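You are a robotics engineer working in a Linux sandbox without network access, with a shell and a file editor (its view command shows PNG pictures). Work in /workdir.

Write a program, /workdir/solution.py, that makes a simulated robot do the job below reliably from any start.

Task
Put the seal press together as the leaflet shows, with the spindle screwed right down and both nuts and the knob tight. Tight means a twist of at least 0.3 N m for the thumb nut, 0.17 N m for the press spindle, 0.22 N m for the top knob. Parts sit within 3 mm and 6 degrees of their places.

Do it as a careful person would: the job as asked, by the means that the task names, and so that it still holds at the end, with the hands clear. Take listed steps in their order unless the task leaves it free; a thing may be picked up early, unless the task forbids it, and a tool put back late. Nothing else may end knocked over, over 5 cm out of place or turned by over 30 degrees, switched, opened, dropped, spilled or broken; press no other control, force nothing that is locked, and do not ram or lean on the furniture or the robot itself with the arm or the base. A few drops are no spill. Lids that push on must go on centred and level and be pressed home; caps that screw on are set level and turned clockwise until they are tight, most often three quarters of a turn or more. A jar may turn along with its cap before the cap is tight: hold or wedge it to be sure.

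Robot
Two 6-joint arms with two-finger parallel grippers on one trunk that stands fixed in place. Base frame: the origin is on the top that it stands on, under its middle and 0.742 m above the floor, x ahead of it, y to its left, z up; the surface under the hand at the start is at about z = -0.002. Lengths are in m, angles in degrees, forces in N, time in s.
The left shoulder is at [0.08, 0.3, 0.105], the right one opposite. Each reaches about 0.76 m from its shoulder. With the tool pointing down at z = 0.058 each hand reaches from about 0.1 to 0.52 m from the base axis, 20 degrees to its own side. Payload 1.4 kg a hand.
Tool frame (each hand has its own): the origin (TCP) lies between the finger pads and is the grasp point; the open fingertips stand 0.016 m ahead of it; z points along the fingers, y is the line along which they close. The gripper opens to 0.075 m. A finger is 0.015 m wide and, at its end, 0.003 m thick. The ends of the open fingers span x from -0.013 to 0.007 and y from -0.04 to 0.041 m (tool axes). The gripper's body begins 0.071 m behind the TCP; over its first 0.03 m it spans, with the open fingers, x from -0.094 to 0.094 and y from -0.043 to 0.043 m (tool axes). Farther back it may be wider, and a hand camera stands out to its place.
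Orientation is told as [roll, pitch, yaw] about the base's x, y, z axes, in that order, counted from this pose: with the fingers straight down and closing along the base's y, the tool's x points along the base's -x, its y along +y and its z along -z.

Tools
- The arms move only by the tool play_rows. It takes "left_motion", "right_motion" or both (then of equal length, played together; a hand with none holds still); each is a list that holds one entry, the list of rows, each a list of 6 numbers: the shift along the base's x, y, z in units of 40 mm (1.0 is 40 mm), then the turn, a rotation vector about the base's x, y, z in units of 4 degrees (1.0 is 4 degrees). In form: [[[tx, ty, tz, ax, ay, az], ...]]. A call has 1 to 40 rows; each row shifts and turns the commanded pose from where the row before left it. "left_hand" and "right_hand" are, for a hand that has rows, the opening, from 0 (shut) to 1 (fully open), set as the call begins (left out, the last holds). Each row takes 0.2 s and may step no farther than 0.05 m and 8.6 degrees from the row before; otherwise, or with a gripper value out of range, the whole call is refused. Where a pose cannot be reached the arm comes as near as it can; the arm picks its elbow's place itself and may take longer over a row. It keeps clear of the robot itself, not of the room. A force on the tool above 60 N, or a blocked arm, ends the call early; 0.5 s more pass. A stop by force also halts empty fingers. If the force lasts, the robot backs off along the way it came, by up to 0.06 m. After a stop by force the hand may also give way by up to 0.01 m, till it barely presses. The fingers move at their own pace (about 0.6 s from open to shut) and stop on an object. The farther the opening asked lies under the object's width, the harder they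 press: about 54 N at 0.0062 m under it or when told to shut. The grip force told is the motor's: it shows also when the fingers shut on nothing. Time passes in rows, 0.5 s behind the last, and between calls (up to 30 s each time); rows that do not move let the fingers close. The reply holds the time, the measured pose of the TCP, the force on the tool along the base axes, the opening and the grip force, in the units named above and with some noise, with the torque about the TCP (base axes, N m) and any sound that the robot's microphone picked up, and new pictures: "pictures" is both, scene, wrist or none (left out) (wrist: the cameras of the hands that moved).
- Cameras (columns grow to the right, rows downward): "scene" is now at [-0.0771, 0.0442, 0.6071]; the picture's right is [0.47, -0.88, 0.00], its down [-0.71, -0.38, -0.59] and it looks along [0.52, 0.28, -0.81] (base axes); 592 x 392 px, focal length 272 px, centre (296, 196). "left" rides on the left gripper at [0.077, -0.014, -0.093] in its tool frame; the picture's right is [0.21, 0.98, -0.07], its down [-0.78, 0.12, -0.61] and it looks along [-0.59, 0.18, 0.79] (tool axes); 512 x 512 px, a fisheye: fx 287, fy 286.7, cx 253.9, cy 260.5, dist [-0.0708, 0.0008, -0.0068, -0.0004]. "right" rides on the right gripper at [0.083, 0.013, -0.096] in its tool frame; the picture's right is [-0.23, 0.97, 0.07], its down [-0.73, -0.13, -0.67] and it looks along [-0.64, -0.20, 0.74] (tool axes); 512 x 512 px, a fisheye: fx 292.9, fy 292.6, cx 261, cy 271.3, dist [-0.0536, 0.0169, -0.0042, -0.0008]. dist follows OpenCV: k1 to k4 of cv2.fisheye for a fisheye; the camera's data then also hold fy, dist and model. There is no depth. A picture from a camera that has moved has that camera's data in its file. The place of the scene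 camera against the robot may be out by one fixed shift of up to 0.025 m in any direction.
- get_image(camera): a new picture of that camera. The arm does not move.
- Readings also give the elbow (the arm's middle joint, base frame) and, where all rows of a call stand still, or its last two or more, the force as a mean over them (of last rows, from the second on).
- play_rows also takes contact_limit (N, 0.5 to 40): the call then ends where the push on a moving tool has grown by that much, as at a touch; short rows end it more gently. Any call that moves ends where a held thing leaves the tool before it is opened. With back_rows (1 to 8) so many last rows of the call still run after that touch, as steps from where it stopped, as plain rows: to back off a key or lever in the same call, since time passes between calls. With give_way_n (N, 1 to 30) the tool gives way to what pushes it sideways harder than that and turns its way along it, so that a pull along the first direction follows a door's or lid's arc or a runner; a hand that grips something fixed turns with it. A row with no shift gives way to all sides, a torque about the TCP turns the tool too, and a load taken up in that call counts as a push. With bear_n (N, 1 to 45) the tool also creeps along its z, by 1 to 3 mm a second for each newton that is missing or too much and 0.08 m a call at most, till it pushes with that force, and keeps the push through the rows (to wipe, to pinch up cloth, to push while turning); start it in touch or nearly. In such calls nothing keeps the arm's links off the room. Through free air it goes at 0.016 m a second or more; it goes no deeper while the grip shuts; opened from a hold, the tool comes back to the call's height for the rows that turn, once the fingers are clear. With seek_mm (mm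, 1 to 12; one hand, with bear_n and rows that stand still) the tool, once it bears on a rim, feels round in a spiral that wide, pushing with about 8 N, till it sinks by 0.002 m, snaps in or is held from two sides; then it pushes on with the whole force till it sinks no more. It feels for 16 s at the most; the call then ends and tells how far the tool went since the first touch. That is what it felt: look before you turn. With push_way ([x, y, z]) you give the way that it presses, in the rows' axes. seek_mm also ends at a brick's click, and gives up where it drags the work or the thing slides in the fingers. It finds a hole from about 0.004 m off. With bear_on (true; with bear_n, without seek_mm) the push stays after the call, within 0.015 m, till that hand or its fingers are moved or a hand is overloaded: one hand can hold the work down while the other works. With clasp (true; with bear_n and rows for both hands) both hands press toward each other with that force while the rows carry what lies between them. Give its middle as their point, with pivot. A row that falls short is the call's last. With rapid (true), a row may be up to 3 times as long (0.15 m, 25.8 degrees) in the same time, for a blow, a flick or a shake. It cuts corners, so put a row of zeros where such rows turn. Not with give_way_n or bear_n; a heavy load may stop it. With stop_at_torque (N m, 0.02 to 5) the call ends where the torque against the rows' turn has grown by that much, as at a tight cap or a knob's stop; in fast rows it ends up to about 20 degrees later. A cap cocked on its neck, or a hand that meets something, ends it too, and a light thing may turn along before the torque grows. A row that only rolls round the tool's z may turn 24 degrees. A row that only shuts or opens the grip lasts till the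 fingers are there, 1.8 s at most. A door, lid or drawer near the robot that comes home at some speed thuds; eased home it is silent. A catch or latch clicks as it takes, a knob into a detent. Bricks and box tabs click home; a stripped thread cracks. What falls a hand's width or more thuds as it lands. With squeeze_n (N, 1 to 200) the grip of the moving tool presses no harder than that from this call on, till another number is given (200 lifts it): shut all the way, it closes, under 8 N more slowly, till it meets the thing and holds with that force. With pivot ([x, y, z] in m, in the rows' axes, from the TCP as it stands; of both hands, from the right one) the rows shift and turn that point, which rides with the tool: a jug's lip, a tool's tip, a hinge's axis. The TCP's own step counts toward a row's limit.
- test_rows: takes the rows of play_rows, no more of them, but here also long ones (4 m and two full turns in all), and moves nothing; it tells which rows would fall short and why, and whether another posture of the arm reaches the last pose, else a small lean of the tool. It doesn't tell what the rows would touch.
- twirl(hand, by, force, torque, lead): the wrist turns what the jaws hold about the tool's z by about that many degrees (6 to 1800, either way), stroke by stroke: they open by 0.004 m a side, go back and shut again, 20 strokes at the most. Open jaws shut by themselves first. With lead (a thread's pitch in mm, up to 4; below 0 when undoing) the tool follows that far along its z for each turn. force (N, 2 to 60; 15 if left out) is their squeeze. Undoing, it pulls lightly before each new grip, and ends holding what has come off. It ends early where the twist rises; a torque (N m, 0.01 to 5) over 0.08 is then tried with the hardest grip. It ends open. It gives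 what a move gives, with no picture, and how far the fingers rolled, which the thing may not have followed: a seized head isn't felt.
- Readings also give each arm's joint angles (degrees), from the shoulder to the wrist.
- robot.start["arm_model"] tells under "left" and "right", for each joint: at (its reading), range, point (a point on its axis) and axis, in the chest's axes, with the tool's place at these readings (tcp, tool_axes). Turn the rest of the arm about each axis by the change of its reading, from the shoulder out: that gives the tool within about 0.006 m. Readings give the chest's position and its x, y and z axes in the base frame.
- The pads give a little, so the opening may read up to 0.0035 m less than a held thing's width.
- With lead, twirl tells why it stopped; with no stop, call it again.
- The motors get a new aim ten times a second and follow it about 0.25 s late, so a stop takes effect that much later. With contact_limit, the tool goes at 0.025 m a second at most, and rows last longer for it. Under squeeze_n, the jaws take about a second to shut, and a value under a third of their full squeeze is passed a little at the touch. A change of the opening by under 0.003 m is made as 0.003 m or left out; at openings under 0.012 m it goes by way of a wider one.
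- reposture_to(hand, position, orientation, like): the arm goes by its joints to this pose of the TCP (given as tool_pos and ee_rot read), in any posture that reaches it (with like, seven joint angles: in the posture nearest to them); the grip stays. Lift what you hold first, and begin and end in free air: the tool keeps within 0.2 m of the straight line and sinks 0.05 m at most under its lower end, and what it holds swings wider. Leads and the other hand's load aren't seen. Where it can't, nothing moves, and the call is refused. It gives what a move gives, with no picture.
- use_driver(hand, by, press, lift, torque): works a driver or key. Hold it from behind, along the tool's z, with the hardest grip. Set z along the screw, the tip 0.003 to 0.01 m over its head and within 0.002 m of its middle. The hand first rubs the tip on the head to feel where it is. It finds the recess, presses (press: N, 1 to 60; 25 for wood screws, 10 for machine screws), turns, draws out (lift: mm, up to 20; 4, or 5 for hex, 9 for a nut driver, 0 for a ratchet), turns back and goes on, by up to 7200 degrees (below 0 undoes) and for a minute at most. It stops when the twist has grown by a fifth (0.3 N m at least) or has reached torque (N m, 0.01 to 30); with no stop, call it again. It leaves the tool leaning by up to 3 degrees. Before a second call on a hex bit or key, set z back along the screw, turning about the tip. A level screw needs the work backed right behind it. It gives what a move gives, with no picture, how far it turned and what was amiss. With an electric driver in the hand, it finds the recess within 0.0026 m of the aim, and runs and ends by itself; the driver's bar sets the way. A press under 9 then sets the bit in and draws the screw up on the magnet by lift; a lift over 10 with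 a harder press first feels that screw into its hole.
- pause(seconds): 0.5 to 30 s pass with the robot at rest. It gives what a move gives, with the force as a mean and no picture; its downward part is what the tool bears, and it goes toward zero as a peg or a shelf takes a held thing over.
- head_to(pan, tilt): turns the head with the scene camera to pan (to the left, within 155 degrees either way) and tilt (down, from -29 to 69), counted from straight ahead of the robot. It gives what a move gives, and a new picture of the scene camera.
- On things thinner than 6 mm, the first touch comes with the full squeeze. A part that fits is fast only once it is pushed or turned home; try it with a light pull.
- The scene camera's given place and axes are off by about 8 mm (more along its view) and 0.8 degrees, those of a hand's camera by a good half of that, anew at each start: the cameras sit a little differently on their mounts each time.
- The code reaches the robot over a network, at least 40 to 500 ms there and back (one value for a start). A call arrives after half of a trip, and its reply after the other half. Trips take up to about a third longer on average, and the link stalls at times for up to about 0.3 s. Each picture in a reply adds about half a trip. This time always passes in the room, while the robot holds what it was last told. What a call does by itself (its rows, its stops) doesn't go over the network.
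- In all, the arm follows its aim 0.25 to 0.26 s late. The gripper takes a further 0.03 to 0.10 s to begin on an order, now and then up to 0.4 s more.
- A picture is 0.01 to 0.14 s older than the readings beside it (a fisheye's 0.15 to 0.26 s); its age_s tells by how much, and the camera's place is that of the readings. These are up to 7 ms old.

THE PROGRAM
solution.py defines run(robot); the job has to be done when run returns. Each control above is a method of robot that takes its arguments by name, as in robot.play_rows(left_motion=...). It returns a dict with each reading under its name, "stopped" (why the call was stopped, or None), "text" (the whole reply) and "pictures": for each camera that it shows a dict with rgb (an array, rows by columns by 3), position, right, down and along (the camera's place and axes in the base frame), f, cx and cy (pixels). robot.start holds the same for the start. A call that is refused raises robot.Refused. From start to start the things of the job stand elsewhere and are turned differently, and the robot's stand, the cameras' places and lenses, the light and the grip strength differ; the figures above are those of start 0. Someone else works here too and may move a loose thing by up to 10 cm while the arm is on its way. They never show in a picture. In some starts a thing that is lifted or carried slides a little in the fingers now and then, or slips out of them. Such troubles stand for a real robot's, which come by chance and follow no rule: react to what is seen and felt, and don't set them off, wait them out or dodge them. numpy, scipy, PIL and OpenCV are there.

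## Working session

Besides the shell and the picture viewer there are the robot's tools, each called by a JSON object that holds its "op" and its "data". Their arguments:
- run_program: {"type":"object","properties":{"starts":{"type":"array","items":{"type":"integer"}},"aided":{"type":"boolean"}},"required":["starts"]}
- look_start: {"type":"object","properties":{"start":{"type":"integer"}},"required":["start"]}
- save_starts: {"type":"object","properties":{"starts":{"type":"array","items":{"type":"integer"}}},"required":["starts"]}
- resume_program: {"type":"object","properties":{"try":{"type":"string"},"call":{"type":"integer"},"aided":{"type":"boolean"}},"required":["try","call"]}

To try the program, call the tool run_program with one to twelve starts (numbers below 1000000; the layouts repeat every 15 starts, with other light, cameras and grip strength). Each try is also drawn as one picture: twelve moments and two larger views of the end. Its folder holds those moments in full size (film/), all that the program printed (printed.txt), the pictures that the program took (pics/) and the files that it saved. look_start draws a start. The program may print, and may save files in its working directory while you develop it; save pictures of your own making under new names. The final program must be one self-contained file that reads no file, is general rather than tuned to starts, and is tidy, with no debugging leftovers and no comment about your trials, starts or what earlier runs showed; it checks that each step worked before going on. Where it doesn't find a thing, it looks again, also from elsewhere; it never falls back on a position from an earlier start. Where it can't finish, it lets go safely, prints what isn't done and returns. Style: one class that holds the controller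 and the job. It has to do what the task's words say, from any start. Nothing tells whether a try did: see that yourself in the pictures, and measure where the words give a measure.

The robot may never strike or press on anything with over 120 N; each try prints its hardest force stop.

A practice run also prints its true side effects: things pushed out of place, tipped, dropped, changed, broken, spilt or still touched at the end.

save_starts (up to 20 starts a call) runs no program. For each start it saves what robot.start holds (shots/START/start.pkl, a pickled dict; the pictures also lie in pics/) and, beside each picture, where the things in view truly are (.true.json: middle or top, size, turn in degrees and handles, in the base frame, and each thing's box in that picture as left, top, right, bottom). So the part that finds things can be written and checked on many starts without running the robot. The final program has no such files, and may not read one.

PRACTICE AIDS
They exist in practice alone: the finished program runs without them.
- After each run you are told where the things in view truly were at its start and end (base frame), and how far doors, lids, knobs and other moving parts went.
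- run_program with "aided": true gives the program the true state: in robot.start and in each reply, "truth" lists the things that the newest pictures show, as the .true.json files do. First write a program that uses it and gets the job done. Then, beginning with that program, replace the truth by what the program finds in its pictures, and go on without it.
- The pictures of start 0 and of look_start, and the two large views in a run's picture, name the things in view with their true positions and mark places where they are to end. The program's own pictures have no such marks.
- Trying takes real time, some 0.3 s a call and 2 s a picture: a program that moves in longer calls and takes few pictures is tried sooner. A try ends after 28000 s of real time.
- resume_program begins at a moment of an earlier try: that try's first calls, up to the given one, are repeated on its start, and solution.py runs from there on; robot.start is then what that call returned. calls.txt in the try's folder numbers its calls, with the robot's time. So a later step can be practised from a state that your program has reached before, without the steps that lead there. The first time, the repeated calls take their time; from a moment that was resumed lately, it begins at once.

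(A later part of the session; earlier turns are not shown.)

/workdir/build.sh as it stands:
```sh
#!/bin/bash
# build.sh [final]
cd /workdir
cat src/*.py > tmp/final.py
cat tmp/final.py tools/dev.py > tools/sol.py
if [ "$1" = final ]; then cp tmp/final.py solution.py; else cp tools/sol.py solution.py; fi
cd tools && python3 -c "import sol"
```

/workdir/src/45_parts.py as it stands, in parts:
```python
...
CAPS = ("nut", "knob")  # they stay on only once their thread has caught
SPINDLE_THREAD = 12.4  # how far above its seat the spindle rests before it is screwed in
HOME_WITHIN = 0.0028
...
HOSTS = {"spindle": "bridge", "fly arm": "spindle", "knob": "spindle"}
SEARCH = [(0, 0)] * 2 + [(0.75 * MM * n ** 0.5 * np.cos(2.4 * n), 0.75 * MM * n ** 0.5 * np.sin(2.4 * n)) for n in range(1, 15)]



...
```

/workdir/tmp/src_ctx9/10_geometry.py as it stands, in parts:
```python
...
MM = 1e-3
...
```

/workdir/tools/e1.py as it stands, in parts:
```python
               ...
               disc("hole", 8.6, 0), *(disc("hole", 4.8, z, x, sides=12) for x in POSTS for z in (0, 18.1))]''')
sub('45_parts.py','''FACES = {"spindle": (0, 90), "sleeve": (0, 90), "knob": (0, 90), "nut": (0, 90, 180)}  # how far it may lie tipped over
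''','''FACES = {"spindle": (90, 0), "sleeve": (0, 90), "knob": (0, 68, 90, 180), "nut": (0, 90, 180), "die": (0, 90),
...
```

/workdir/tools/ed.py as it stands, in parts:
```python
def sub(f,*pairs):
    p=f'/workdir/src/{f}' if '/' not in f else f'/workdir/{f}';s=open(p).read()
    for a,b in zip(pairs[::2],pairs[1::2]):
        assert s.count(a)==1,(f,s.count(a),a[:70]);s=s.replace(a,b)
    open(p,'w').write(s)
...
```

```bash
cd /workdir && cat src/50_core.py
```

```text
# ---------------------------------------------------------------- the controller and the job

class SealPress:
    """Trouble that a step can't get over is raised as RuntimeError."""

    def __init__(self, robot):
        self.robot, self.reply = robot, robot.start
        self.mean, self.doubt = np.zeros(0), np.zeros((0, 0))
        self.size_slot, self.table_slot = self.unknown([0.05], 1), self.unknown([0.006], -0.003)
        self.head = Record(shift=self.unknown([0.014] * 3), mount=self.unknown([0.008, 0.008, 0.012] + [0.8 * DEG] * 3))
        self.arms = [self.new_arm(hand) for hand in HANDS]
        *self.kit, self.stand_in = (Record(kind=kind, slot=self.unknown(np.zeros(6)), rest=None, found=False, fitted=False,
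                                           fallen=False, upended=False, trail=[]) for kind in (*KIT, None))
        self.base, self.worker = self.kit[0], None
        self.done, self.backdrop, self.furniture = [], [], list(NECK)
        for arm in self.arms:
            x, y = arm.foot[:2] / MM
            self.furniture += [box("robot", 76, 204, -20, 22, x, y, 20), lathe("robot", [(48, 0), (48, 70)], x, y, 12),
                               lathe("robot", [(62, 70), (62, 145)], x, y, 12)]

    # ------------------------------------------------------------ the estimate (an iterated Kalman filter)

    def unknown(self, spread, value=0):
        slot = slice(len(self.mean), len(self.mean) + len(spread))
        self.mean, self.doubt = np.pad(self.mean, (0, len(spread))), np.pad(self.doubt, (0, len(spread)))
        self.forget(slot, spread)
        self.mean[slot] = value
        return slot

    def forget(self, slot, spread, kept=0.0):
        self.mean[slot] *= kept
        self.doubt[slot] *= kept
        self.doubt[:, slot] *= kept
        self.doubt[slot, slot] += (1 - kept ** 2) * np.diag(np.square(spread))

    def linearise(self, function):
        values = function(self.mean + np.eye(len(self.mean) + 1, len(self.mean), -1) * 1e-6)
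        return values[0], (values[1:] - values[0]).T / 1e-6

    def learn(self, miss, noise, gate=np.inf):
        """Takes in that miss(state) is zero within the noise, unless that is too unlikely."""
        before = self.mean
        for _ in range(3):
            value, slopes = self.linearise(miss)
            value = value + slopes @ (before - self.mean)
            expected = slopes @ self.doubt @ slopes.T + noise
            gain = np.linalg.solve(expected, slopes @ self.doubt).T
            self.mean = before - gain @ value
        self.surprise = value @ np.linalg.solve(expected, value)
        if self.surprise > gate:
            self.mean = before
            return False
        rest = np.eye(len(before)) - gain @ slopes
        self.doubt = rest @ self.doubt @ rest.T + gain @ noise @ gain.T
        return True

    @property
    def size(self):
        return self.mean[self.size_slot][0]

    @property
    def mm(self):
        """One millimetre of the shapes, at the size of this kit."""
        return self.size * MM

    @property
    def things(self):
        """All that has been seen. A thing that isn't found any more counts as lying where it last was."""
        return [thing for thing in self.kit if thing.rest is not None]

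    def new_arm(self, hand):
        told = told_tool(self.reply, hand)
        foot = np.array(self.reply["chest position"]) + [*self.reply["arm_model"][hand]["point"][0][:2], 0]
        joints = solve_joints(shift(*-foot) @ told)
        arm = Record(hand=hand, foot=foot, joints=joints, aim=joints, side=np.zeros(6), held=None, width=FULL_OPENING,
                     lens=inverse(told) @ told_camera(self.reply["pictures"][hand]), lessons=0,
                     parking=PARKING * [np.sign(foot[1]), 1, 1, 1, 1, 1],
                     offset=self.unknown(np.array([0.7, 1, 1, 5, 1.5, 1.5]) * DEG), shift=self.unknown([0.03] * 3),
                     give=self.unknown(np.array([0, 0.08, 0.15, 0.5, 1, 0]) * DEG, np.array([0, 0.07, 0.2, 0.7, 1.5, 0]) * DEG),
                     play=self.unknown([0.07 * DEG] * 6), drift=self.unknown([0.12 * DEG] * 6),
                     mount=self.unknown([0.004] * 3 + [0.45 * DEG] * 3))
        home = skeleton(HOME)[-1][:3, 3] + foot
        self.learn(lambda state: self.tool(arm, HOME, state)[..., :3, 3] - home, np.eye(3) * 0.005 ** 2)
        return arm

    def joint_errors(self, arm, joints, state):
        return (state[..., arm.offset] + state[..., arm.drift] + state[..., arm.give] * weight_torques(joints)
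                - state[..., arm.play] * arm.side)

    def links(self, arm, joints, state):
        foot = pose(position=arm.foot + state[..., arm.shift])
        return [foot @ frame for frame in skeleton(joints + self.joint_errors(arm, joints, state))]

    def tool(self, arm, joints=None, state=None):
        """Where the tool truly is when the joints read so."""
        return self.links(arm, arm.joints if joints is None else joints, self.mean if state is None else state)[-1]

    def posture(self, arm, tool):
        """What the joints have to read for the tool truly to be there."""
        joints = solve_joints(shift(*-arm.foot - self.mean[arm.shift]) @ tool)
        return joints - self.joint_errors(arm, joints - self.mean[arm.offset], self.mean)

    def nearest_posture(self, arm, tool):
        """The same within the joints' ranges: the tool leans, if it must, rather than miss its place."""
        leans = np.outer(np.arange(29) ** 2 * 0.04 * DEG, (1, -1)).ravel()
        axis = turn(Z, heading(tool[:3, 3] - arm.foot))[:3, 1]
        options = self.posture(arm, pose((turn(axis, leans) @ tool)[:, :3, :3], tool[:3, 3]))
        allowed = options.clip(*LIMITS)
        return allowed[(np.abs(allowed - options)[:, 1:4].sum(1) + 0.1 * np.abs(leans)).argmin()]

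    def camera(self, picture, state=None):
        state, arm = self.mean if state is None else state, picture["arm"]
        if arm is None:
            return pose(position=state[..., self.head.shift]) @ nudge(told_camera(picture), state[..., self.head.mount])
        return nudge(self.tool(arm, picture["joints"], state) @ arm.lens, state[..., arm.mount])

    def support(self, thing, state):
        """The frame that a thing moves with: a hand's, the base's or the table's."""
        for arm in self.arms:
            if arm.held is thing:
                return self.tool(arm, state=state)
        return self.place(self.base, state) if thing.fitted else shift(z=state[..., self.table_slot][..., 0])

    def place(self, thing, state=None):
        state = self.mean if state is None else state
        return self.support(thing, state) @ nudge(thing.rest, state[..., thing.slot])

    def expect(self, thing, place, spread):
        """From now on the thing is thought to be there, give or take spread (mm and degrees, in its support's axes)."""
        thing.rest = inverse(self.support(thing, self.mean)) @ place
        self.forget(thing.slot, np.zeros(6))
        back, pivot = thing.rest[:3, :3].T, Z * MIDDLES[thing.kind]
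        steps = np.block([[back, np.cross(pivot, back.T).T], [0 * back, back]]) * spread * ([MM] * 3 + [DEG] * 3)
        self.doubt[thing.slot, thing.slot] = steps @ steps.T

    def middle(self, thing):
        return carry(self.place(thing), Z * MIDDLES[thing.kind] * self.size)

    def solids(self, things):
        return [part for thing in things for part in moved(SHAPES[thing.kind], self.place(thing), self.size)]

    def leaflet_and_wall(self):
        return self.backdrop and moved(self.backdrop, self.place(self.base))

    # ------------------------------------------------------------ looking

    def fingers(self, arm):
        return [part for side, shape in FINGERS.items() for part in moved(shape, shift(y=side * arm.width / 2))]

    def limbs(self, arm, joints):
        frames = self.links(arm, joints, self.mean)
        return [part for link, shape in LIMBS.items() for part in moved(shape, frames[link])]

    def develop(self, shot, arm=None):
        """A picture with its linear light and the mask of what the lens and the hand leave free."""
        light = cv2.GaussianBlur((shot["rgb"].astype(np.float32) / 160) ** 2.2, (0, 0), 0.7)
        picture = dict(shot, arm=arm, light=light, joints=arm and arm.joints)
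        picture["lit"] = np.pad(np.ones(np.subtract(light.shape[:2], 6), np.uint8), 3)
        if arm:
            rim = turn(Z, np.arange(90) * 4 * DEG) @ turn(Y, 63 * DEG)
            picture["lit"] &= cv2.fillConvexPoly(0 * picture["lit"], project(picture, rim[:, :3, 2]).astype(np.int32), 1)
        picture["free"] = picture["lit"].copy()
        for other in self.arms:
            shape = moved(self.fingers(arm) + PALM, self.tool(arm)) if other is arm else self.limbs(other, other.joints)
            blot(picture["free"], picture, shape, inverse(self.camera(picture)))
        return picture

    def look(self, arm):
        self.follow(arm, [arm.aim], pictures="wrist")
        return self.develop(self.reply["pictures"][arm.hand], arm)

    def sight_fingers(self, picture):
        """Learns how the camera sits on the hand."""
        arm = picture["arm"]

        def view(state):
            return inverse(nudge(arm.lens, state[..., arm.mount]))
        fit = self.match(picture, self.fingers(arm), view, picture["lit"])
        if fit and fit.score > 0.55:
            self.learn(lambda state: gap(fit.frame, view(state)), self.fit_noise(fit, 0.004) * 3, 40)

    def match(self, picture, shape, view, free, around=()):
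        """The best fit of a shape near where view(state) expects it in the camera's axes."""
        frame = prior = view(self.mean)
        slopes = self.linearise(lambda state: gap(prior, view(state)))[1]
        doubt = slopes @ self.doubt @ slopes.T + np.diag(np.square([0.3 * MM] * 3 + [0.15 * DEG] * 3))
        marks, random = outline(shape, inverse(prior)[:3, 3], around), np.random.default_rng(0)
        edges = find_edges(picture, marks, prior, 2, free)
        if edges is None:
            return None
        blur = np.sqrt(np.percentile(((edges.slopes @ doubt) * edges.slopes).sum(1), 80))
        shares, reaches = ((2, 0.4, 0.1), (8, 5, 3)) if blur > 4 else ((2,), (4, 3))
        for share in shares:
            steps = random.multivariate_normal(np.zeros(6), share * doubt, int(np.clip(share * blur ** 2 / 2, 3 * len(shares), 60)))
            steps[0] = 0
            fits = [fit_outline(picture, marks, nudge(frame, step), prior, 4 * doubt, reaches, free) for step in steps]
            if not any(fits):
                return None
            frame = max(filter(None, fits), key=lambda fit: fit.support.sum() * fit.score).frame
            marks = outline(shape, inverse(frame)[:3, 3], around)
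        return fit_outline(picture, marks, frame, prior, 9 * doubt, (3, 2, 2), free)

    @staticmethod
    def fit_noise(fit, size_error):
        sight = inverse(fit.frame)[:3, 3] * size_error
        noise = 2 * np.linalg.inv(fit.knowledge + np.eye(6)) + np.diag(np.square([0.1 * MM] * 3 + [0.05 * DEG] * 3))
        noise[:3, :3] += np.outer(sight, sight)
        return noise

    def view_of(self, thing, picture):
        """For a state, the pose in the camera's axes that a thing of size 1 would need to look like this one."""
        return lambda state: rescaled(inverse(self.camera(picture, state)) @ self.place(thing, state), 1 / state[..., self.size_slot])

    def take_in(self, thing, picture, fit):
        view, noise = self.view_of(thing, picture), self.fit_noise(fit, 0.008 if thing.kind in ROUND else 0.002)
        return self.learn(lambda state: gap(fit.frame, view(state)), noise, 40)

    def trace(self, thing, picture):
        """The fit of a thing's outline near where it is expected, or None if it is hidden."""
        others = self.solids(other for other in self.kit if other.found and other is not thing) + self.leaflet_and_wall()
        around = moved(others, rescaled(inverse(self.place(thing)), 1 / self.size), 1 / self.size)
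        fit = self.match(picture, SHAPES[thing.kind], self.view_of(thing, picture), picture["free"], around)
        return fit if fit and fit.shown > 0.3 and fit.length.sum() > (40 if picture["arm"] else 20) else None

    def sight(self, thing, picture, strictness=0.8):
        """Looks for a thing where it is expected and learns from it. Tells whether it is there, or None if it is hidden."""
        fit = self.trace(thing, picture)
        return fit and bool(fit.score > strictness * FAINT.get(thing.kind, 0.7)) and self.take_in(thing, picture, fit)

    def sight_parts(self, picture, reach=0.3):
        """Sights what lies near the camera. A loose thing that isn't at its place no longer counts as found."""
        eye, held = self.camera(picture)[:3, 3], picture["arm"] and picture["arm"].held
        for thing in self.kit[1:]:
            if thing.found and thing is not held and norm(self.middle(thing) - eye) < reach:
                thing.found = self.sight(thing, picture) is not False or thing.fitted

    def sight_all(self, picture, reach=0.3):
        if norm(self.middle(self.base) - self.camera(picture)[:3, 3]) < reach + 0.15:
            self.sight(self.base, picture)
        self.sight_parts(picture, reach)

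    # ------------------------------------------------------------ moving

    def call(self, name, **arguments):
        try:
            self.reply = getattr(self.robot, name)(**arguments)
        except self.robot.Refused as refusal:
            raise RuntimeError(f"the robot refused a call ({refusal})") from refusal
        for arm in self.arms:
            joints = solve_joints(shift(*-arm.foot) @ told_tool(self.reply, arm.hand)) - PLAY * arm.side
            if norm(joints - arm.joints) > 0.1 * DEG:
                self.forget(arm.drift, [0.12 * DEG] * 6, 0.85 * np.exp(-norm(joints - arm.joints)))
            arm.joints, arm.width = joints, self.reply[arm.hand + "_grip_width"]

    def follow(self, arm, path, opening=None, **options):
        """Plays one row for each posture. A joint that turns back is sent across its dead band at once."""
        aims = [arm.aim + DEAD_BAND * arm.side]
        for joints in path:
            arm.side = np.clip(arm.side + (joints - arm.aim) / (0.04 * DEG), -1, 1)
            arm.aim = joints
            aims.append(joints + DEAD_BAND * arm.side)
        tools = skeleton(np.array(aims))[-1]
        turns = Rotation.from_matrix((tools[1:] @ inverse(tools[:-1]))[:, :3, :3]).as_rotvec()
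        rows = []
        for row in np.c_[np.diff(tools[:, :3, 3], axis=0) / 0.04, turns / (4 * DEG)]:
            count = int(max(norm(row[:3]) / 1.24, norm(row[3:]) / 2.14) / (3 if options.get("rapid") else 1)) + 1
            rows += [(row / count).tolist()] * count
        if opening is not None:
            options[arm.hand + "_hand"] = float(np.clip(opening / FULL_OPENING, 0, 1))
        for first in range(0, len(rows), 40):
            self.call("play_rows", **{arm.hand + "_motion": [rows[first:first + 40]]}, **options)
            if self.reply["stopped"]:
                arm.aim = arm.joints
                return False
        return True

    def line(self, arm, goal, stride=0.3):
        """Postures along the straight way from the present aim to a pose of the tool."""
        start = self.tool(arm, arm.aim)
        tools = nudge(start, np.linspace(0, 1, 7)[1:, None] * gap(start, goal))
        return spread_rows([arm.aim, *(self.nearest_posture(arm, tool) for tool in tools)], stride)

    def glide(self, arm, path, opening=None, rows=40):
        """Follows a path that ought to be free, so many rows at a time. If the hand meets something, it backs off."""
        path = np.vstack([arm.aim, path])
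        for first in range(1, len(path), rows):
            stop = None if self.follow(arm, path[first:first + rows], opening) else self.reply["stopped"]
            if norm(self.reply[arm.hand + "_force"]) > BLOCKED:
                stop = "met something"
                self.follow(arm, spread_rows([arm.aim, path[max(norm(path - arm.joints).argmin() - 2, 0)]], 0.4))
            if stop:
                raise RuntimeError(f"the {arm.hand} arm {stop}")
        arm.aim = arm.joints

    def close_in(self, arm, goal):
        self.glide(arm, self.line(arm, goal, 0.13), rows=2)

    def move_by(self, arm, way):
        self.glide(arm, self.line(arm, shift(*way) @ self.tool(arm)))

    def grip(self, arm, opening, squeeze=200):
        self.follow(arm, [arm.aim], opening, squeeze_n=squeeze)

    def body(self, arm, path, width):
        """Beads that cover the arm at each posture, and their radii."""
        frames = self.links(arm, np.asarray(path), self.mean)
        finger_beads = FINGER_BEADS + [0, width / 2, 0, 0]
        lens = nudge(arm.lens, self.mean[arm.mount]) @ shift(z=-0.008)
        groups = {**ARM_BEADS, 6: np.vstack([HAND_BEADS, finger_beads, finger_beads * [1, -1, 1, 1], [*lens[:3, 3], 0.019]])}
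        return (np.concatenate([carry(frames[link], group[:, :3]) for link, group in groups.items()], 1),
                np.concatenate([group[:, 3] for group in groups.values()]))

    def obstacles(self, arm, *spared):
        """The solids that an arm has to keep off while the other is parked; the table is the last."""
        things = (thing for thing in self.things if not any(thing is free for free in (arm.held, *spared)))
        other = self.other(arm)
        return [*self.furniture, *self.leaflet_and_wall(), *self.limbs(other, other.parking), *self.solids(things),
                *moved(TABLE, shift(z=self.mean[self.table_slot][0]))]

    def other(self, arm):
        return self.arms[arm is self.arms[0]]

    def clearance(self, arm, path, obstacles, width=None):
        points, radii = self.body(arm, path, arm.width if width is None else width)
        if arm.held:
            load = np.vstack([part.points[::9] for part in self.solids([arm.held])])
            load = carry(self.tool(arm, np.asarray(path)) @ inverse(self.tool(arm)), load)
            points, radii = np.concatenate([points, load], 1), np.pad(radii, (0, load.shape[1]))
        return room_between(points, radii, obstacles)

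    def travel(self, arm, goal, opening=None):
        """Goes to a posture by the shortest of some ways that keeps well clear of everything."""
        if goal is not arm.parking:
            self.park(self.other(arm))
        start, obstacles, width = arm.aim, self.obstacles(arm), max(arm.width, opening or 0)
        routes = [[start, goal]]
        for height, radius in product((0.24, 0.3, 0.36, 0.42), (0.5, 0.36, 0.27, 0.18)):
            first, second = hoist(start, height, radius), hoist(goal, height, radius)
            routes += [[start, *stops, goal] for stops in ([first], [second], [first, second])
                       if joint_room(np.array(stops)).min() > -DEG]
        best, best_spare = None, -np.inf
        for route in sorted(routes, key=lambda route: norm(np.diff(route, axis=0)[:, :4]).sum()):
            path = np.vstack([start, spread_rows(route, 0.35)])
            room = self.clearance(arm, path, obstacles, width)
            along = np.arange(len(path)) * 0.002
            wanted = np.minimum(0.025, np.minimum(0.7 * room[0] + along, 0.7 * room[-1] + along[::-1]))
            spare = (room - wanted)[1:].min()
            if spare > best_spare:
                best, best_spare = route, spare
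            if spare >= 0:
                break
        if best_spare < -0.02:
            raise RuntimeError("no clear way for the arm")
        self.glide(arm, spread_rows(best, 0.7 if arm.held else 1), opening)
        if np.abs(arm.joints - goal).max() > 4 * DEG:
            self.glide(arm, spread_rows([arm.aim, goal], 0.4))

    def park(self, arm):
        if np.abs(arm.joints - arm.parking).max() > 6 * DEG:
            self.travel(arm, arm.parking)

    def settle(self, arm, goal, way=-Z):
        """Goes to a pose nearby so that every joint ends ready to move on along way, without slack."""
        behind = 0.8 * min(way @ (self.tool(arm) - goal)[:3, 3], 0)
        abreast, joints, onward = (self.nearest_posture(arm, shift(*along * way) @ goal) for along in (behind, 0, 0.01))
        side = np.where(np.abs(onward - joints) > 0.1 * DEG, np.sign(onward - joints), np.where(arm.side < 0, -1, 1))
        back = joints - side * 1.5 * DEAD_BAND
        corners = [arm.aim, abreast, back] if behind < -0.008 else [arm.aim, back]
        self.glide(arm, np.clip([*spread_rows(corners, 0.2), back, (back + joints) / 2, joints], *LIMITS))
```

```bash
cd /workdir && cat src/60_find.py
```

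```text
    # ------------------------------------------------------------ finding things

    def unexplained(self, picture):
        """The mask of what is neither the robot nor a thing already found, and the mask of the table in that."""
        mask, eye, backdrop = picture["free"].copy(), self.camera(picture), self.leaflet_and_wall()
        blot(mask, picture, self.furniture, inverse(eye), 2)
        table = blot(mask, picture, self.solids(thing for thing in self.kit if thing.found), inverse(eye), 1).copy()
        rows, columns = np.nonzero(table)
        ways = sight_lines(picture, np.c_[columns, rows]) @ eye[:3, :3].T
        points = eye[:3, 3] - ways * eye[2, 3] / np.minimum(ways[:, 2:], -1e-3)
        table[rows, columns] = self.within(points, 0.85) & (room_between(points[:, None], 0, backdrop[1:]) > 0)
        return mask, blot(table, picture, backdrop[:1], inverse(eye), 2)

    def within(self, points, reach):
        return (np.min([norm(points[:, :2] - arm.foot[:2]) for arm in self.arms], 0) < reach) & (points[:, 0] > -0.12)

    def resting(self, kind, face, points, spins):
        """Poses of a thing that lies on that face with its middle over these points."""
        rest = rescaled(tipped(kind, face), self.size)
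        height = self.mean[self.table_slot][0] - min(part.corners[:, 2].min() for part in moved(SHAPES[kind], rest, self.size))
        height += 5.5 * self.mm * (kind == "spindle" and face == 0)
        if kind != "base":
            on_base = (np.abs(carry(inverse(self.place(self.base)), points)[:, :2]) < np.array([110, 45]) * self.mm).all(1)
            height = height + 14.7 * self.mm * on_base
        return shift(points[:, 0], points[:, 1], height) @ turn(Z, spins) @ rest

    def guesses(self, kind, face, picture, maps, points):
        """The few places among these points where the colours look most like that thing, each with the points tested."""
        lean, on_side = tipped(kind, face), face % 180 > 0
        core, probes = ({paint: carry(inverse(lean), tops) for paint, tops in top_points(moved(SHAPES[kind], lean), *extent).items()}
                        for extent in ((0.04 if kind == "base" else 0.021, 10), (0.2, 48)))

        def score(marks, spots, spin):
            frames = inverse(self.camera(picture)) @ self.resting(kind, face, spots, spin)
            return paint_shares(picture, maps, marks, rescaled(frames, 1 / self.size)).prod(0) ** (1 / len(marks))
        likely = points[np.argsort(-score(core, points, 0))[:1000]]
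        spins = [0] if kind in ROUND and not on_side else np.arange(0, 180 * (1 + on_side), 7.5) * DEG
        scores = np.array([score(probes, likely, spin) for spin in spins])
        for _ in range(4):
            spin, index = np.unravel_index(scores.argmax(), scores.shape)
            for flip in (0, np.pi)[:(scores[spin, index] > 0.3) * (1 + on_side)]:
                yield self.resting(kind, face, likely[[index]], spins[spin] + flip)[0], probes
            scores[:, norm(likely - likely[index]) < 0.025] = 0

    def judge(self, kind, picture, maps, free, place, probes):
        """How strongly the picture shows such a thing near that place (0 if it doesn't), with the place and the fit."""
        self.stand_in.kind = kind
        self.expect(self.stand_in, place, (5, 5, 3, 1.5, 1.5, 12 if kind in ROUND else 6))
        view, own = self.view_of(self.stand_in, picture), np.zeros(len(self.mean), bool)
        own[self.stand_in.slot] = own[self.size_slot] = True
        fit = self.match(picture, SHAPES[kind], lambda state: view(np.where(own, state, self.mean)), free)
        if fit is None or fit.shown < 0.6 or fit.length.sum() < 20:
            return 0, place, fit
        fit.colours = paint_shares(picture, maps, probes, fit.frame[None])[1:, 0]
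        spare = fit.score - FAINT.get(kind, 0.7) - (abs(place[2, 2]) < 0.5 and kind != "spindle") * 9 / fit.length.sum()
        merit = (spare + 0.25) * fit.shown * fit.length.sum() * norm(fit.frame[:3, 3]) * np.sqrt(fit.colours.mean())
        return merit * (spare > 0 and fit.colours.min() > 0.22), place, fit

    def discover(self, picture, things):
        """Looks for these things in a picture: anywhere, or round where they last were. The spindle stands only in its block."""
        (free, table), eye = self.unexplained(picture), self.camera(picture)
        if table.sum() < 2000:
            return
        maps = paint_maps(picture, table, 0.08 * picture["f"] / eye[2, 3])
        points = np.array(list(product(np.arange(-0.1, 0.85, 0.004), np.arange(-0.9, 0.9, 0.004), [0.01])))
        points = points[self.within(points, 0.75) & (norm(points - eye[:3, 3]) < max(2.2 * eye[2, 3] - 0.12, 0.33))]
        hints = cv2.dilate(np.max([maps[paint] for paint in PAINTS if paint != "polish"], 0) * table, np.ones((5, 5)))
        pixels = project(picture, carry(inverse(eye), points)).round().astype(int).clip(0, np.subtract(free.shape[::-1], 1))
        hints = hints[pixels[:, 1], pixels[:, 0]]
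        points = points[np.argsort(-hints)[:min(np.count_nonzero(hints > 0.25), 20000)]]
        for thing in things:
            trials = [(0, None, None)]
            for face in FACES[thing.kind] if thing.fallen or thing.kind in ROUND else (0,):
                mask, spots = table, points if thing.rest is None else points[norm(points - self.middle(thing)) < 0.15]
                if (thing.kind, face) == ("spindle", 0):
                    mask, spots = picture["free"], np.array([self.middle(block) for block in self.things if block.kind == "block"])
                shown = {paint: np.where(free if paint == "hole" else mask, values, 0.25) for paint, values in maps.items()}
                if len(spots):
                    trials += [self.judge(thing.kind, picture, shown, free | mask, *guess)
                               for guess in self.guesses(thing.kind, face or 180 * thing.upended, picture, shown, spots)]
            merit, place, fit = max(trials, key=lambda trial: trial[0])
            if merit:
                self.welcome(thing, place, picture, fit)
                table &= blot(free, picture, self.solids([thing]), inverse(self.camera(picture)), 1)

    def welcome(self, thing, place, picture, fit):
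        """Takes a thing as found, and gives up smaller ones that were only a piece of it."""
        for askew in [0] if thing is self.base else [1.5, 12][:1 + thing.fallen]:
            if not thing.found:
                self.expect(thing, place, (60, 60, askew, askew, askew, 20))
                thing.found = self.take_in(thing, picture, fit)
        for other in self.things:
            if (KIT.index(other.kind) > KIT.index(thing.kind) and not other.fitted
                    and room_between(self.middle(other)[None, None], 0, self.solids([thing]))[0] < 0.003):
                other.found, other.rest = False, None

    def review(self, picture):
        self.sight_all(picture, 0.3 if picture["arm"] else 2)
        if not all(thing.found for thing in self.kit):
            self.discover(picture, [thing for thing in self.kit if not thing.found])

    # ------------------------------------------------------------ viewpoints

    def overview(self, pan):
        for arm in self.arms:
            self.park(arm)
        self.call("head_to", pan=pan, tilt=53)
        return self.develop(self.reply["pictures"]["scene"])

    def view(self, arm, point, height, roll=0, tilt=0):
        """A picture of a point from about that height above it, with the hand turned about so."""
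        bearing = heading(point - arm.foot)
        rolls, tilts, backs, ups = np.array(list(product(np.arange(-100, 101, 25) * DEG, np.arange(0, 46, 15) * DEG,
                                                         (-0.1, -0.04, 0, 0.05, 0.1, 0.2), (0, 0.04)))).T
        frames = shift(*point) @ shift(z=height + ups) @ turn(Z, bearing) @ shift(-backs)
        tools = frames @ turn(Y, -tilts) @ turn(Z, rolls) @ DOWN
        postures = self.posture(arm, tools)
        sights = unit(carry(inverse(tools), [point])[:, 0] - arm.lens[:3, 3])
        cost = (np.abs(rolls - roll) + np.abs(tilts - tilt) + 4 * np.abs(backs) + 5 * ups
                + 8 * np.maximum(norm(sights - unit(np.array([-0.3, 0, 1]))) - 0.2, 0))
        cost[joint_room(postures) < 2 * DEG] = np.inf
        order = np.argsort(cost)[:min(100, np.isfinite(cost).sum())]
        margin = 0.02 if arm.lessons > 2 else 0.035
        clear = order[self.clearance(arm, postures[order], self.obstacles(arm), FULL_OPENING) > margin] if len(order) else []
        if not len(clear):
            raise RuntimeError("there is no place to look from")
        self.travel(arm, postures[clear[0]], None if arm.held else FULL_OPENING)
        return self.look(arm)

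    def arm_for(self, point):
        """The working arm, unless the point is much nearer to the other and far from it."""
        return min(self.arms, key=lambda arm: max(norm((point - arm.foot)[:2]), 0.64 * (arm is not self.worker)))

    def train(self, arm):
        """Learns an arm's errors from five good views of the base."""
        for roll, tilt in ((0, 0), (-75, 0), (-50, 30), (25, 30), (75, 0), (25, 0), (-25, 15), (50, 15), (-50, 0), (0, 30)):
            if arm.lessons < 5:
                picture = self.view(arm, self.middle(self.base), 0.16, roll * DEG, tilt * DEG)
                self.sight_fingers(picture)
                if self.sight(self.base, picture):
                    self.sight_parts(picture)
                    arm.lessons += 1
        if arm.lessons < 3:
            raise RuntimeError(f"the {arm.hand} hand's camera does not show the base")

    def lookouts(self, hint):
        """Pictures from more and more places, beginning round a point."""
        spots = [carry(shift(*arm.foot[:2]) @ turn(Z, bearing * DEG), X * radius)
                 for arm, radius, bearing in product(self.arms, (0.2, 0.52), (-45, 0, 45))]
        for count, point in enumerate([hint, *sorted(spots, key=lambda spot: norm(spot - hint))]):
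            if count % 4 == 1:
                yield self.overview((0, 20, -20)[count // 4])
            with suppress(RuntimeError):
                yield self.view(self.arm_for(point), point, 0.16, (0, 50, -50)[count % 3] * DEG)

    def survey(self):
        """Finds the base, the leaflet and the loose things, and gets to know the arm that is nearer to the base."""
        for pan in (0, 25, -25, 0):
            picture = self.overview(pan)
            self.discover(picture, [self.base])
            if self.base.found:
                break
            self.base.rest = None
        else:
            raise RuntimeError("the base of the press is not to be seen")
        self.place_leaflet(picture)
        self.discover(picture, self.kit[1:])
        self.worker = min(self.arms, key=lambda arm: norm(arm.foot - self.middle(self.base)))
        self.train(self.worker)
        self.place_leaflet(picture)
        pictures = self.lookouts(self.tool(self.worker, self.worker.parking)[:3, 3] * [1, 1, 0])
        while len(self.things) < len(self.kit) and (picture := next(pictures, None)):
            self.review(picture)

    def place_leaflet(self, picture):
        """Finds the leaflet, and takes the room behind it as walled off."""
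        base = self.place(self.base)
        facing = turn(Z, np.pi * (base[:2, 1] @ (base - self.camera(picture))[:2, 3] < 0))
        front, width = find_leaflet(picture, inverse(self.camera(picture)) @ base @ facing)
        corners = [(x, y, z) for x in (-500, 500) for y, z in ((0, 0), (0, 15), (360, 632), (460, 0))]
        wall = box("wall", 4000, 2000, -100, 1500, 0, 1000 + (front[1, 3] + 0.45 * width) / MM, 500)
        self.backdrop = moved([solid("paper", corners, 40)], facing @ front, width) + moved([wall], facing)

    def locate(self, thing):
        """Finds a loose part, and looks at it from close by till two pictures in a row agree on how it lies."""
        pictures = self.lookouts(self.middle(self.base if thing.rest is None else thing) * [1, 1, 0])
        for attempt in range(24):
            if thing.found or attempt == 0 and thing.rest is not None:
                place, known, thing.found = self.place(thing), thing.found, False
                arm = self.arm_for(self.middle(thing))
                self.train(arm)
                picture = self.view(arm, self.middle(thing), 0.09, (0, 50, -50)[attempt % 3] * DEG)
                self.review(picture)
                thing.found = thing.found or thing.rest is not None and bool(self.sight(thing, picture, 1))
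                if known and thing.found and (norm((self.place(thing) - place)[:3, 2:].T) < (0.4, 0.04)).all():
                    return
            if not thing.found and (picture := next(pictures, None)):
                thing.rest = thing.rest if attempt < 1 else None
                self.review(picture)
        raise RuntimeError(f"the {thing.kind} is not to be found")
```

```bash
cd /workdir/tools && python3 - <<'E'
from ed import *
sub('45_parts.py', "SPINDLE_THREAD = 12.4  # how far above its seat the spindle rests before it is screwed in", "SPINDLE_THREAD = 16  # the spindle rests less than this above its seat before it is screwed in")
sub('45_parts.py', """SEARCH = [(0, 0)] * 2 + [(0.75 * MM * n ** 0.5 * np.cos(2.4 * n), 0.75 * MM * n ** 0.5 * np.sin(2.4 * n)) for n in range(1, 15)]

""", """SEARCH = [0.75 * MM * n ** 0.65 * np.array([np.cos(2.4 * n), np.sin(2.4 * n)]) for n in (0, *range(15))]  # a spiral
""")
E
cd .. && cat src/10_geometry.py src/40_arm.py && cat tools/dev.py
```

```text
"""Puts the seal press together: counter die, sleeves, die plate, bridge, nuts, spindle, fly arm, knob.

Every thing is a few convex solids whose outline is fitted to the pictures. All fits feed one
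least-squares estimate of the arms' errors, the cameras' mounts, the size of the kit and the places of
the things. The arms are soft, so touch is read from how far the hand stays behind its aim.
"""
from contextlib import suppress
from itertools import product
from types import SimpleNamespace as Record

import cv2
import numpy as np
from scipy.spatial import ConvexHull
from scipy.spatial.transform import Rotation

MM = 1e-3
DEG = np.pi / 180
HANDS = ("left", "right")
X, Y, Z = np.eye(3)


# ---------------------------------------------------------------- poses and cameras

def pose(rotation=np.eye(3), position=(0, 0, 0)):
    """Homogeneous transforms; like the other helpers here it also takes stacks."""
    rotation, position = np.asarray(rotation, float), np.asarray(position, float)
    result = np.zeros(np.broadcast_shapes(rotation.shape[:-2], position.shape[:-1]) + (4, 4))
    result[..., :3, :3], result[..., :3, 3], result[..., 3, 3] = rotation, position, 1
    return result


def shift(x=0, y=0, z=0):
    return pose(position=np.stack(np.broadcast_arrays(x, y, z), -1))


def turn(axis, angle=1.0):
    vectors = np.asarray(angle, float)[..., None] * axis
    return pose(Rotation.from_rotvec(vectors.reshape(-1, 3)).as_matrix().reshape(vectors.shape + (3,)))


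def inverse(frame):
    back = np.swapaxes(frame[..., :3, :3], -1, -2)
    return pose(back, -(back @ frame[..., :3, 3:])[..., 0])


def carry(frame, points):
    """Points given in a frame, in the axes in which that frame is given."""
    origin = frame[:3, 3] if frame.ndim == 2 else frame[..., None, :3, 3]
    return np.asarray(points, float) @ np.swapaxes(frame[..., :3, :3], -1, -2) + origin


def nudge(frame, step):
    return frame @ pose(position=step[..., :3]) @ turn(step[..., 3:])


def gap(first, second):
    """The step, in the first frame's axes, that nudges it onto the second."""
    change = inverse(first) @ second
    return np.concatenate([change[..., :3, 3], Rotation.from_matrix(change[..., :3, :3]).as_rotvec()], -1)


def norm(vectors):
    return np.sqrt((np.asarray(vectors) ** 2).sum(-1))


def unit(vectors):
    return vectors / (norm(vectors)[..., None] + 1e-15)


def heading(vector):
    return np.arctan2(vector[..., 1], vector[..., 0])


def wrap(angle, period=2 * np.pi):
    return (angle + period / 2) % period - period / 2


def rescaled(frame, factor):
    return pose(frame[..., :3, :3], frame[..., :3, 3] * factor)


DOWN = turn(Y, np.pi)


def lens_gain(picture, angle):
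    return np.polyval([*picture["dist"][::-1], 1], np.minimum(angle ** 2, 1.7))


def project(picture, points):
    """Pixels of points that are given in the camera's axes."""
    if picture.get("model") == "fisheye":
        radius = norm(points[..., :2]) + 1e-12
        angle = np.arctan2(radius, points[..., 2])
        gain = angle * lens_gain(picture, angle) / radius
    else:
        gain = 1 / np.maximum(points[..., 2], 0.02)
    focus = np.array([picture["f"], picture.get("fy", picture["f"])])
    return points[..., :2] * gain[..., None] * focus + [picture["cx"] - 0.5, picture["cy"] - 0.5]


def sight_lines(picture, pixels):
    """The ways, in the camera's axes, in which pixels look."""
    focus = np.array([picture["f"], picture.get("fy", picture["f"])])
    flat = (np.asarray(pixels, float) - [picture["cx"] - 0.5, picture["cy"] - 0.5]) / focus
    angle = np.arctan(norm(flat))
    if picture.get("model") == "fisheye":
        for _ in range(8):
            angle = norm(flat) / lens_gain(picture, angle)
    return np.concatenate([unit(flat) * np.sin(angle)[..., None], np.cos(angle)[..., None]], -1)


def told_camera(picture):
    axes = np.array([picture["right"], picture["down"], picture["along"]]).T
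    return pose(Rotation.from_matrix(axes).as_matrix(), picture["position"])


def told_tool(reply, hand):
    spin = Rotation.from_euler("xyz", reply[hand + "_ee_rot"], degrees=True)
    return pose(spin.as_matrix(), reply[hand + "_tool_pos"]) @ DOWN


def sample(image, pixels):
    pixels = np.asarray(pixels, np.float32)
    return cv2.remap(image, pixels[..., 0], pixels[..., 1], cv2.INTER_LINEAR, borderMode=cv2.BORDER_REPLICATE)



# ---------------------------------------------------------------- the arms

BONES = (((0, 0, 0), Z), ((0.02, 0, 0), Y), ((0, 0, 0.264), Y), ((-0.06, 0, 0.245), Y), ((0, 0, 0.074), -X), ((0, 0, 0), Z))
HAND = shift(0.044, 0, 0.1663)
LIMITS = np.array([[-145, -85, 30, -86, -85, -115], [145, 115, 160, 86, 85, 115]]) * DEG
HOME = np.array([0, 24.8, 73, 82.2, 0, 0]) * DEG
PARKING = np.array([30, -35, 115, 84, 0, 0]) * DEG
MASSES = ((1, 1.2, (0, 0, 0.13)), (2, 0.85, (-0.03, 0, 0.12)), (3, 0.8, (0, 0, 0.066)), (5, 0.5, (0, 0, 0.076)))
DEAD_BAND = np.array([0.17, 0.29, 0.16, 0.52, 0.47, 0.58]) * DEG  # how far a joint trails its aim
PLAY = np.array([0.11, 0.05, 0.02, 0.04, 0.04, 0.04]) * DEG  # the share of that which the readings don't show
FULL_OPENING = 0.075
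BLOCKED = 19  # a force that the joints' friction can't explain
FORK = 0.013  # the opening for pushing a part
STEEPEST = 47 * DEG  # how far the hand may lean where it grips on the table
PALM = [box("finger", 100, 92, -100, -65, -44)]
LIMBS = {1: [box("robot", 76, 90, -35, 300, spacing=20)], 2: [box("robot", 76, 80, -35, 280, -60, spacing=20)],
         3: [box("robot", 130, 76, -30, 110, -25, spacing=20)],
         6: [box("robot", 200, 130, -160, -45, 3, spacing=20), box("robot", 66, 110, -45, 16, -26, spacing=20)]}
NECK = [lathe("robot", [(58, -20), (58, 25)], sides=12), lathe("robot", [(36, 0), (36, 110)], sides=12),
        *moved([lathe("robot", [(26, 0), (26, 450)], sides=12)], shift(z=0.08) @ turn(Y, -19 * DEG))]
TABLE = [box("table", 3000, 3000, -200, 0, spacing=500)]


def beads(start, end, count, radius):
    return np.c_[np.linspace(start, end, count), np.full(count, radius)] * MM


ARM_BEADS = {1: beads((0, 0, 130), (0, 0, 264), 3, 42), 2: beads((-60, 0, 0), (-60, 0, 245), 6, 38),
             3: beads((-55, 0, 70), (0, 0, 70), 2, 42), 5: beads((0, 0, 25), (0, 0, 60), 2, 36)}
HAND_BEADS = np.vstack([*(beads((-82, y, -79), (-8, y, -79), 4, 14) for y in (-32, -11, 11, 32)),
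                        beads((15, 0, -100), (60, 0, -100), 3, 12)])
FINGER_BEADS = np.vstack([beads((5, 1.5, 13), (5, 2, -12), 6, 1.5), beads((-4, 1.5, 13), (-26, 2, -12), 7, 1.5),
                          beads((4, 3, 2), (4, 5, -12), 3, 2.5), beads((-12, 3, 2), (-25, 5, -12), 3, 2.5),
                          *(beads((x, y, -20), (far, out, -56), 5, 4) for x, far in ((2, 2), (-14, -31), (-30, -64))
                            for y, out in ((5, 8), (7, 21)))])


def skeleton(joints):
    """The frames of the six links and of the tool, from the arm's foot."""
    frames = [np.eye(4)]
    for (bone, axis), angle in zip(BONES, np.moveaxis(joints, -1, 0)):
        frames.append(frames[-1] @ shift(*bone) @ turn(axis, angle))
    return frames[1:] + [frames[-1] @ HAND]


def fold(radius, height):
    """Shoulder and elbow angles that put the end of the forearm there."""
    upper, fore = 0.264, np.hypot(0.06, 0.245)
    bend = np.arccos(np.clip((radius ** 2 + height ** 2 - upper ** 2 - fore ** 2) / (2 * upper * fore), -1, 1))
    shoulder = np.arctan2(radius, height) - np.arctan2(fore * np.sin(bend), upper + fore * np.cos(bend))
    return shoulder, bend + np.arctan2(0.06, 0.245)


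def solve_joints(tool):
    wrist = (tool @ inverse(HAND))[..., :3, 3]
    swing = heading(wrist)
    axes = turn(Z, -swing) @ tool
    pitch = np.arctan2(axes[..., 0, 2], axes[..., 2, 2]) % (2 * np.pi)
    lean, roll = np.arcsin(np.clip(axes[..., 1, 2], -1, 1)), np.arctan2(axes[..., 1, 0], axes[..., 1, 1])
    shoulder, elbow = fold(norm(wrist[..., :2]) - 0.02 - 0.074 * np.sin(pitch), wrist[..., 2] - 0.074 * np.cos(pitch))
    return np.stack([swing, shoulder, elbow, pitch - shoulder - elbow, lean, roll], -1)


def joint_room(joints):
    return np.minimum(joints - LIMITS[0], LIMITS[1] - joints).min(-1)


def weight_torques(joints):
    frames, torques = skeleton(joints), np.zeros(np.shape(joints))
    for link, mass, centre in MASSES:
        centre = (frames[link] @ shift(*centre))[..., :3, 3]
        for joint in range(1, min(link, 4) + 1):
            lever, axis = centre - frames[joint][..., :3, 3], frames[joint][..., :3, :3] @ BONES[joint][1]
            torques[..., joint] += 9.81 * mass * (lever[..., 0] * axis[..., 1] - lever[..., 1] * axis[..., 0])
    return torques


def hoist(joints, height, radius):
    """The posture with the end of the forearm at least that high and at most that far out."""
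    radius_now, _, height_now = skeleton(joints * [0, 1, 1, 1, 1, 1])[3][:3, 3]
    shoulder, elbow = fold(min(radius_now, radius) - 0.02, max(height_now, height))
    return np.array([joints[0], shoulder, elbow, min(joints[1:4].sum() - shoulder - elbow, 80 * DEG), *joints[4:]])


def spread_rows(corners, stride=1.0):
    """Postures, one for each row, along straight lines of the joints; they begin and end gently."""
    fine = np.vstack([np.linspace(start, end, 12) for start, end in zip(corners, corners[1:])])
    tools = skeleton(fine)[-1]
    steps = gap(tools[:-1], tools[1:])
    effort = np.r_[0, np.cumsum(np.maximum(norm(steps[:, :3]) / 0.046, norm(steps[:, 3:]) / (7.5 * DEG)))]
    count = int(effort[-1] / stride + min(2.4, 1 + 2 * effort[-1]))
    speed = np.minimum(np.minimum(np.arange(count), np.arange(count)[::-1]) * 0.4 + 0.45, 1)
    marks = np.cumsum(speed) / speed.sum() * effort[-1]
    return np.stack([np.interp(marks, effort, column) for column in fine.T], -1)


def room_between(points, radii, solids, enough=0.04):
    """For each set of beads, its distance from the nearest solid."""
    room = np.full(points.shape[:-1], enough)
    radii = np.broadcast_to(radii, room.shape)
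    low, high = points.min((0, 1)) - enough - radii.max(), points.max((0, 1)) + enough + radii.max()
    for part in solids:
        if (part.corners.max(0) > low).all() and (part.corners.min(0) < high).all():
            near = ((points - part.middle) ** 2) @ np.ones(3) < (part.radius + radii + enough) ** 2
            outside = (points[near] @ part.planes[:, :3].T + part.planes[:, 3]).max(1)
            room[near] = np.minimum(room[near], outside - radii[near])
    return room.min(1)



# ================================================================ development only
import glob, json, os, pickle, sys, time, traceback
cv2.setNumThreads(1)
np.set_printoptions(suppress=True, linewidth=200, precision=2)
NAMES = {"counter die": "die", "spring sleeve": "sleeve", "die plate": "plate", "press bridge": "bridge", "thumb nut": "nut",
         "press spindle": "spindle", "fly arm": "fly arm", "top knob": "knob", "spindle block": "block"}
U6 = np.array([MM] * 3 + [DEG] * 3)


def shelve(index, reply):
    os.makedirs("my", exist_ok=True)
    for camera, p in reply["pictures"].items():
        if "rgb" in p:
            p["file"] = os.path.abspath(f"my/{index}_{camera}.png")
            cv2.imwrite(p["file"], p.pop("rgb")[..., ::-1])


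class Dev(SealPress):
    out, log, depth = None, [], 0

    def say(self, *a):
        text = " ".join(map(str, a))
        text = text if "\n" in text else " ".join(text.replace("[ ", "[").replace(" ]", "]").replace(", ", " ").split()).replace("[ ", "[")
        print(f"[{len(Dev.log)} {self.reply.get('time', 0):.0f}s]" + " " * Dev.depth, text, file=Dev.out or sys.stdout, flush=True)

    def call(self, name, **k):
        if Dev.out and Dev.log:
            shelve(len(Dev.log), Dev.log[-1][2])
        super().call(name, **k)
        r = self.reply
        Dev.log.append((name, k, r))
        if r["stopped"]:
            self.say("STOPPED", name, r["stopped"])
        extra = [l for l in r["text"].split("\n") if l.split(":")[0] not in self.robot.start["text"] and "joints allow" not in l and "mean force" not in l and l != r["stopped"] and "stops so far" not in l]
        if extra:
            self.say("TEXT", extra)
        if os.path.exists("/workdir/STOP"):
            raise KeyboardInterrupt

    def truth_of(self, thing):
        T = [t for t in self.reply.get("truth") or [] if NAMES.get(t["name"]) == thing.kind]
        if not T:
            return ""
        top = max(p.corners[:, 2].max() for p in SHAPES[thing.kind]) * self.size
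        c = carry(self.place(thing), [0, 0, top / 2])
        t = min(T, key=lambda t: norm(t["centre"] - c))
        return f"err {((c - t['centre']) / MM).round(1)} true {t['centre']} yaw {t['yaw']} tilt {t['tilt']}"

    def match(self, picture, shape, view, free, around=()):
        self.last_prior = view(self.mean)
        self.last_fit = super().match(picture, shape, view, free, around)
        return self.last_fit

    def sight_fingers(self, picture):
        super().sight_fingers(picture)
        self.say("fingers", self.last_fit and round(self.last_fit.score, 2), round(self.surprise), self.mean[picture["arm"].mount] / U6)

    def sight(self, thing, picture, *a, **k):
        self.surprise, self.last_fit = -1, None
        ok = super().sight(thing, picture, *a, **k)
        f = self.last_fit
        if f is not None:
            held = any(a.held is thing for a in self.arms)
            self.note(thing, picture, f, ok)
            self.say("see", thing.kind, "held" * held, "OK" if ok else "no", f"sc {f.score:.2f} sh {f.shown:.2f} len {f.length.sum():.0f} d {norm(f.frame[:3, 3]):.2f} chi {self.surprise:.0f}",
                     (gap(self.last_prior, f.frame) / U6).round(1), self.truth_of(thing))
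        return ok

    def note(self, thing, picture, f, ok):
        self.reply.setdefault("fits", []).append(dict(
            kind=thing.kind, ok=ok, frame=f.frame, prior=self.last_prior, score=f.score, pixels=f.pixels.astype(np.float32), support=(f.support / f.length).astype(np.float32),
            held=any(a.held is thing for a in self.arms), size=self.size, fitted=thing.fitted, camera=picture["arm"].hand if picture["arm"] else "scene", eye=self.camera(picture),
            free=cv2.imencode(".png", picture["free"])[1],
            around=[(o.kind, rescaled(inverse(self.place(thing)) @ self.place(o), 1 / self.size)) for o in self.things if o is not thing and o.found]))

    def status(self, thing, label=""):
        arm = self.worker
        T = inverse(self.place(self.base)) @ self.place(thing)
        self.say(label, f"w {arm.width / MM:.1f} F {self.reply[arm.hand + '_force']} M {self.reply[arm.hand + '_ft_torque']}",
                 f"part {(T[:3, 3] / self.mm).round(1)} lag {((arm.aim - arm.joints) / DEG).round(1)} roll {arm.joints[5] / DEG:.0f}", self.truth_of(thing).split("true")[-1])

    def report(self):
        m = self.mean
        B = self.place(self.base)
        self.say("k", round(self.size, 4), "table", m[self.table_slot] / MM, "base", B[:3, 3] / MM, round(heading(B[:, 0]) / DEG, 2))
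        for a in self.arms:
            if a.lessons:
                self.say(a.hand, "off", m[a.offset] / DEG, "shift", m[a.shift] / MM, "give", m[a.give][1:5] / DEG, "play", m[a.play] / DEG, "mount", m[a.mount] / U6)

    def mark(self, label, prefix="mark"):
        if not Dev.out:
            return
        state = {k: v for k, v in self.__dict__.items() if k not in ("robot", "reply", "last_fit")}
        key = (self.reply["time"], self.reply["left_tool_pos"], self.reply["right_tool_pos"])
        pickle.dump((key, state), open(f"{prefix}_{len(Dev.log):04d}_{label}.pkl", "wb"))
        prefix == "mark" and self.say("=== MARK", label, f"cpu {time.process_time():.0f} wall {time.time() - Dev.t0:.0f}")

    def resume(self):
        r = self.robot.start
        best = []
        for p in glob.glob("/workdir/runs/*_start%s/mark_*.pkl" % os.getcwd().split("start")[-1]):
            key, state = pickle.load(open(p, "rb"))
            best.append((abs(key[0] - r["time"]) * 1e-4 + norm(np.r_[key[1], key[2]] - np.r_[r["left_tool_pos"], r["right_tool_pos"]]), p))
        e, p = min(best)
        self.say("resumed", p, e)
        self.__dict__.update(pickle.load(open(p, "rb"))[1])
        for t in self.kit:
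            t.__dict__.setdefault("fallen", not t.found)
            t.__dict__.setdefault("trail", []), t.__dict__.setdefault("upended", False)
        return p

    def step(self, kind, x):
        self.mark(kind.replace(" ", ""))
        self.report()
        if len(self.done) >= OPT.get("steps", 99):
            raise KeyboardInterrupt
        return super().step(kind, x)

    def judge(self, kind, picture, *a):
        merit, place, fit = super().judge(kind, picture, *a)
        if fit is not None and hasattr(fit, "colours") and fit.score > 0.45:
            self.say("see cand", kind, f"face {np.arccos(place[2, 2].clip(-1, 1)) / DEG:.0f} m {merit:.2f} sc {fit.score:.2f} col {fit.colours.min():.2f} sh {fit.shown:.2f} len {fit.length.sum():.0f}", (place[:3, 3] / MM).round())
        return merit, place, fit

    def welcome(self, thing, place, picture, fit):
        super().welcome(thing, place, picture, fit)
        self.note(thing, picture, fit, thing.found)
        self.say("FOUND", thing.kind, thing.found, f"face {np.arccos(place[2, 2].clip(-1, 1)) / DEG:.0f} sc {fit.score:.2f} col {fit.colours.min():.2f} len {fit.length.sum():.0f} chi {self.surprise:.0f}", (self.middle(thing) / MM).round(), self.truth_of(thing))

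    def discover(self, picture, things):
        self.mark("look", "look")
        super().discover(picture, things)
        if not all(t.found for t in things):
            self.say("not found", [t.kind for t in things if not t.found])

    def recover(self):
        self.say("!!! TROUBLE", sys.exc_info()[1], "@", ">".join(f.name for f in traceback.extract_tb(sys.exc_info()[2]) if f.name != "outer"))
        super().recover()
        self.mark("recovered")


def traced(name):
    inner = getattr(Dev, name)

    def outer(self, *a, **k):
        def short(v):
            if isinstance(v, Record):
                return getattr(v, "hand", None) or getattr(v, "kind", "rec")
            if isinstance(v, np.ndarray):
                return str((v[:3, 3] / MM).round(1)) if v.shape == (4, 4) else str((v / DEG).round()) if v.shape == (6,) else str(v.round(3)) if v.size < 6 else f"arr{v.shape}"
            if isinstance(v, (list, tuple)):
                return "(" + ",".join(map(short, v[:4])) + ")"
            return "pic" if isinstance(v, dict) else f"{v:.4f}" if isinstance(v, float) else "fn" if callable(v) else str(v)
        self.say(">", name, *map(short, a), *(f"{n}={short(v)}" for n, v in k.items()))
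        Dev.depth += 1
        try:
            result = inner(self, *a, **k)
        finally:
            Dev.depth -= 1
        arm = next((v for v in a if isinstance(v, Record) and hasattr(v, "hand")), self.worker)
        info = ""
        if arm:
            info = f"w {arm.width / MM:.1f} F {self.reply[arm.hand + '_force']} M {self.reply[arm.hand + '_ft_torque']} tcp {(self.tool(arm)[:3, 3] / MM).round(1)}"
            if arm.held:
                T = inverse(self.place(self.base)) @ self.place(arm.held)
                info += f" part {(T[:3, 3] / self.mm).round(1)} tilt {(T[:2, 2] / DEG).round(1)} yaw {heading(T[:, 0]) / DEG:.1f}"
        thing = arm and (arm.held or next((v for v in a if isinstance(v, Record) and hasattr(v, "kind")), None))
        self.say("<", name, short(result), info, self.truth_of(thing).split("true")[-1] if thing else "")
        return result
    setattr(Dev, name, outer)


OPT = {}
exec(open("/workdir/tools/opt.py").read())
for _name in OPT.get("trace", "").split():
    if hasattr(Dev, _name):
        traced(_name)


def run(robot):
    Dev.out, Dev.t0 = open("dev.txt", "w"), time.time()
    job = Dev.__new__(Dev)
    job.robot, job.reply = robot, robot.start
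    try:
        if robot.start["time"] > 1:
            job.resume()
        else:
            job.__init__(robot)
        if "experiment" in OPT:
            OPT["experiment"](job)
        else:
            job.work()
    except BaseException:
        job.say(traceback.format_exc())
        print(traceback.format_exc()[-300:])
    job.mark("end")
    for index, (name, k, r) in enumerate([("start", {}, robot.start)] + Dev.log):
        shelve(index, r)
    pickle.dump([("start", {}, robot.start)] + Dev.log, open("log.pkl", "wb"))
```

```bash
cd /workdir && ./build.sh && rm -rf tmp/src_ctx10 && cp -r src tmp/src_ctx10 && df -h /workdir | tail -1 && du -sh runs
```

```text
/dev/vda        252G  8.4G   73G  11% /
6.7G	runs
```

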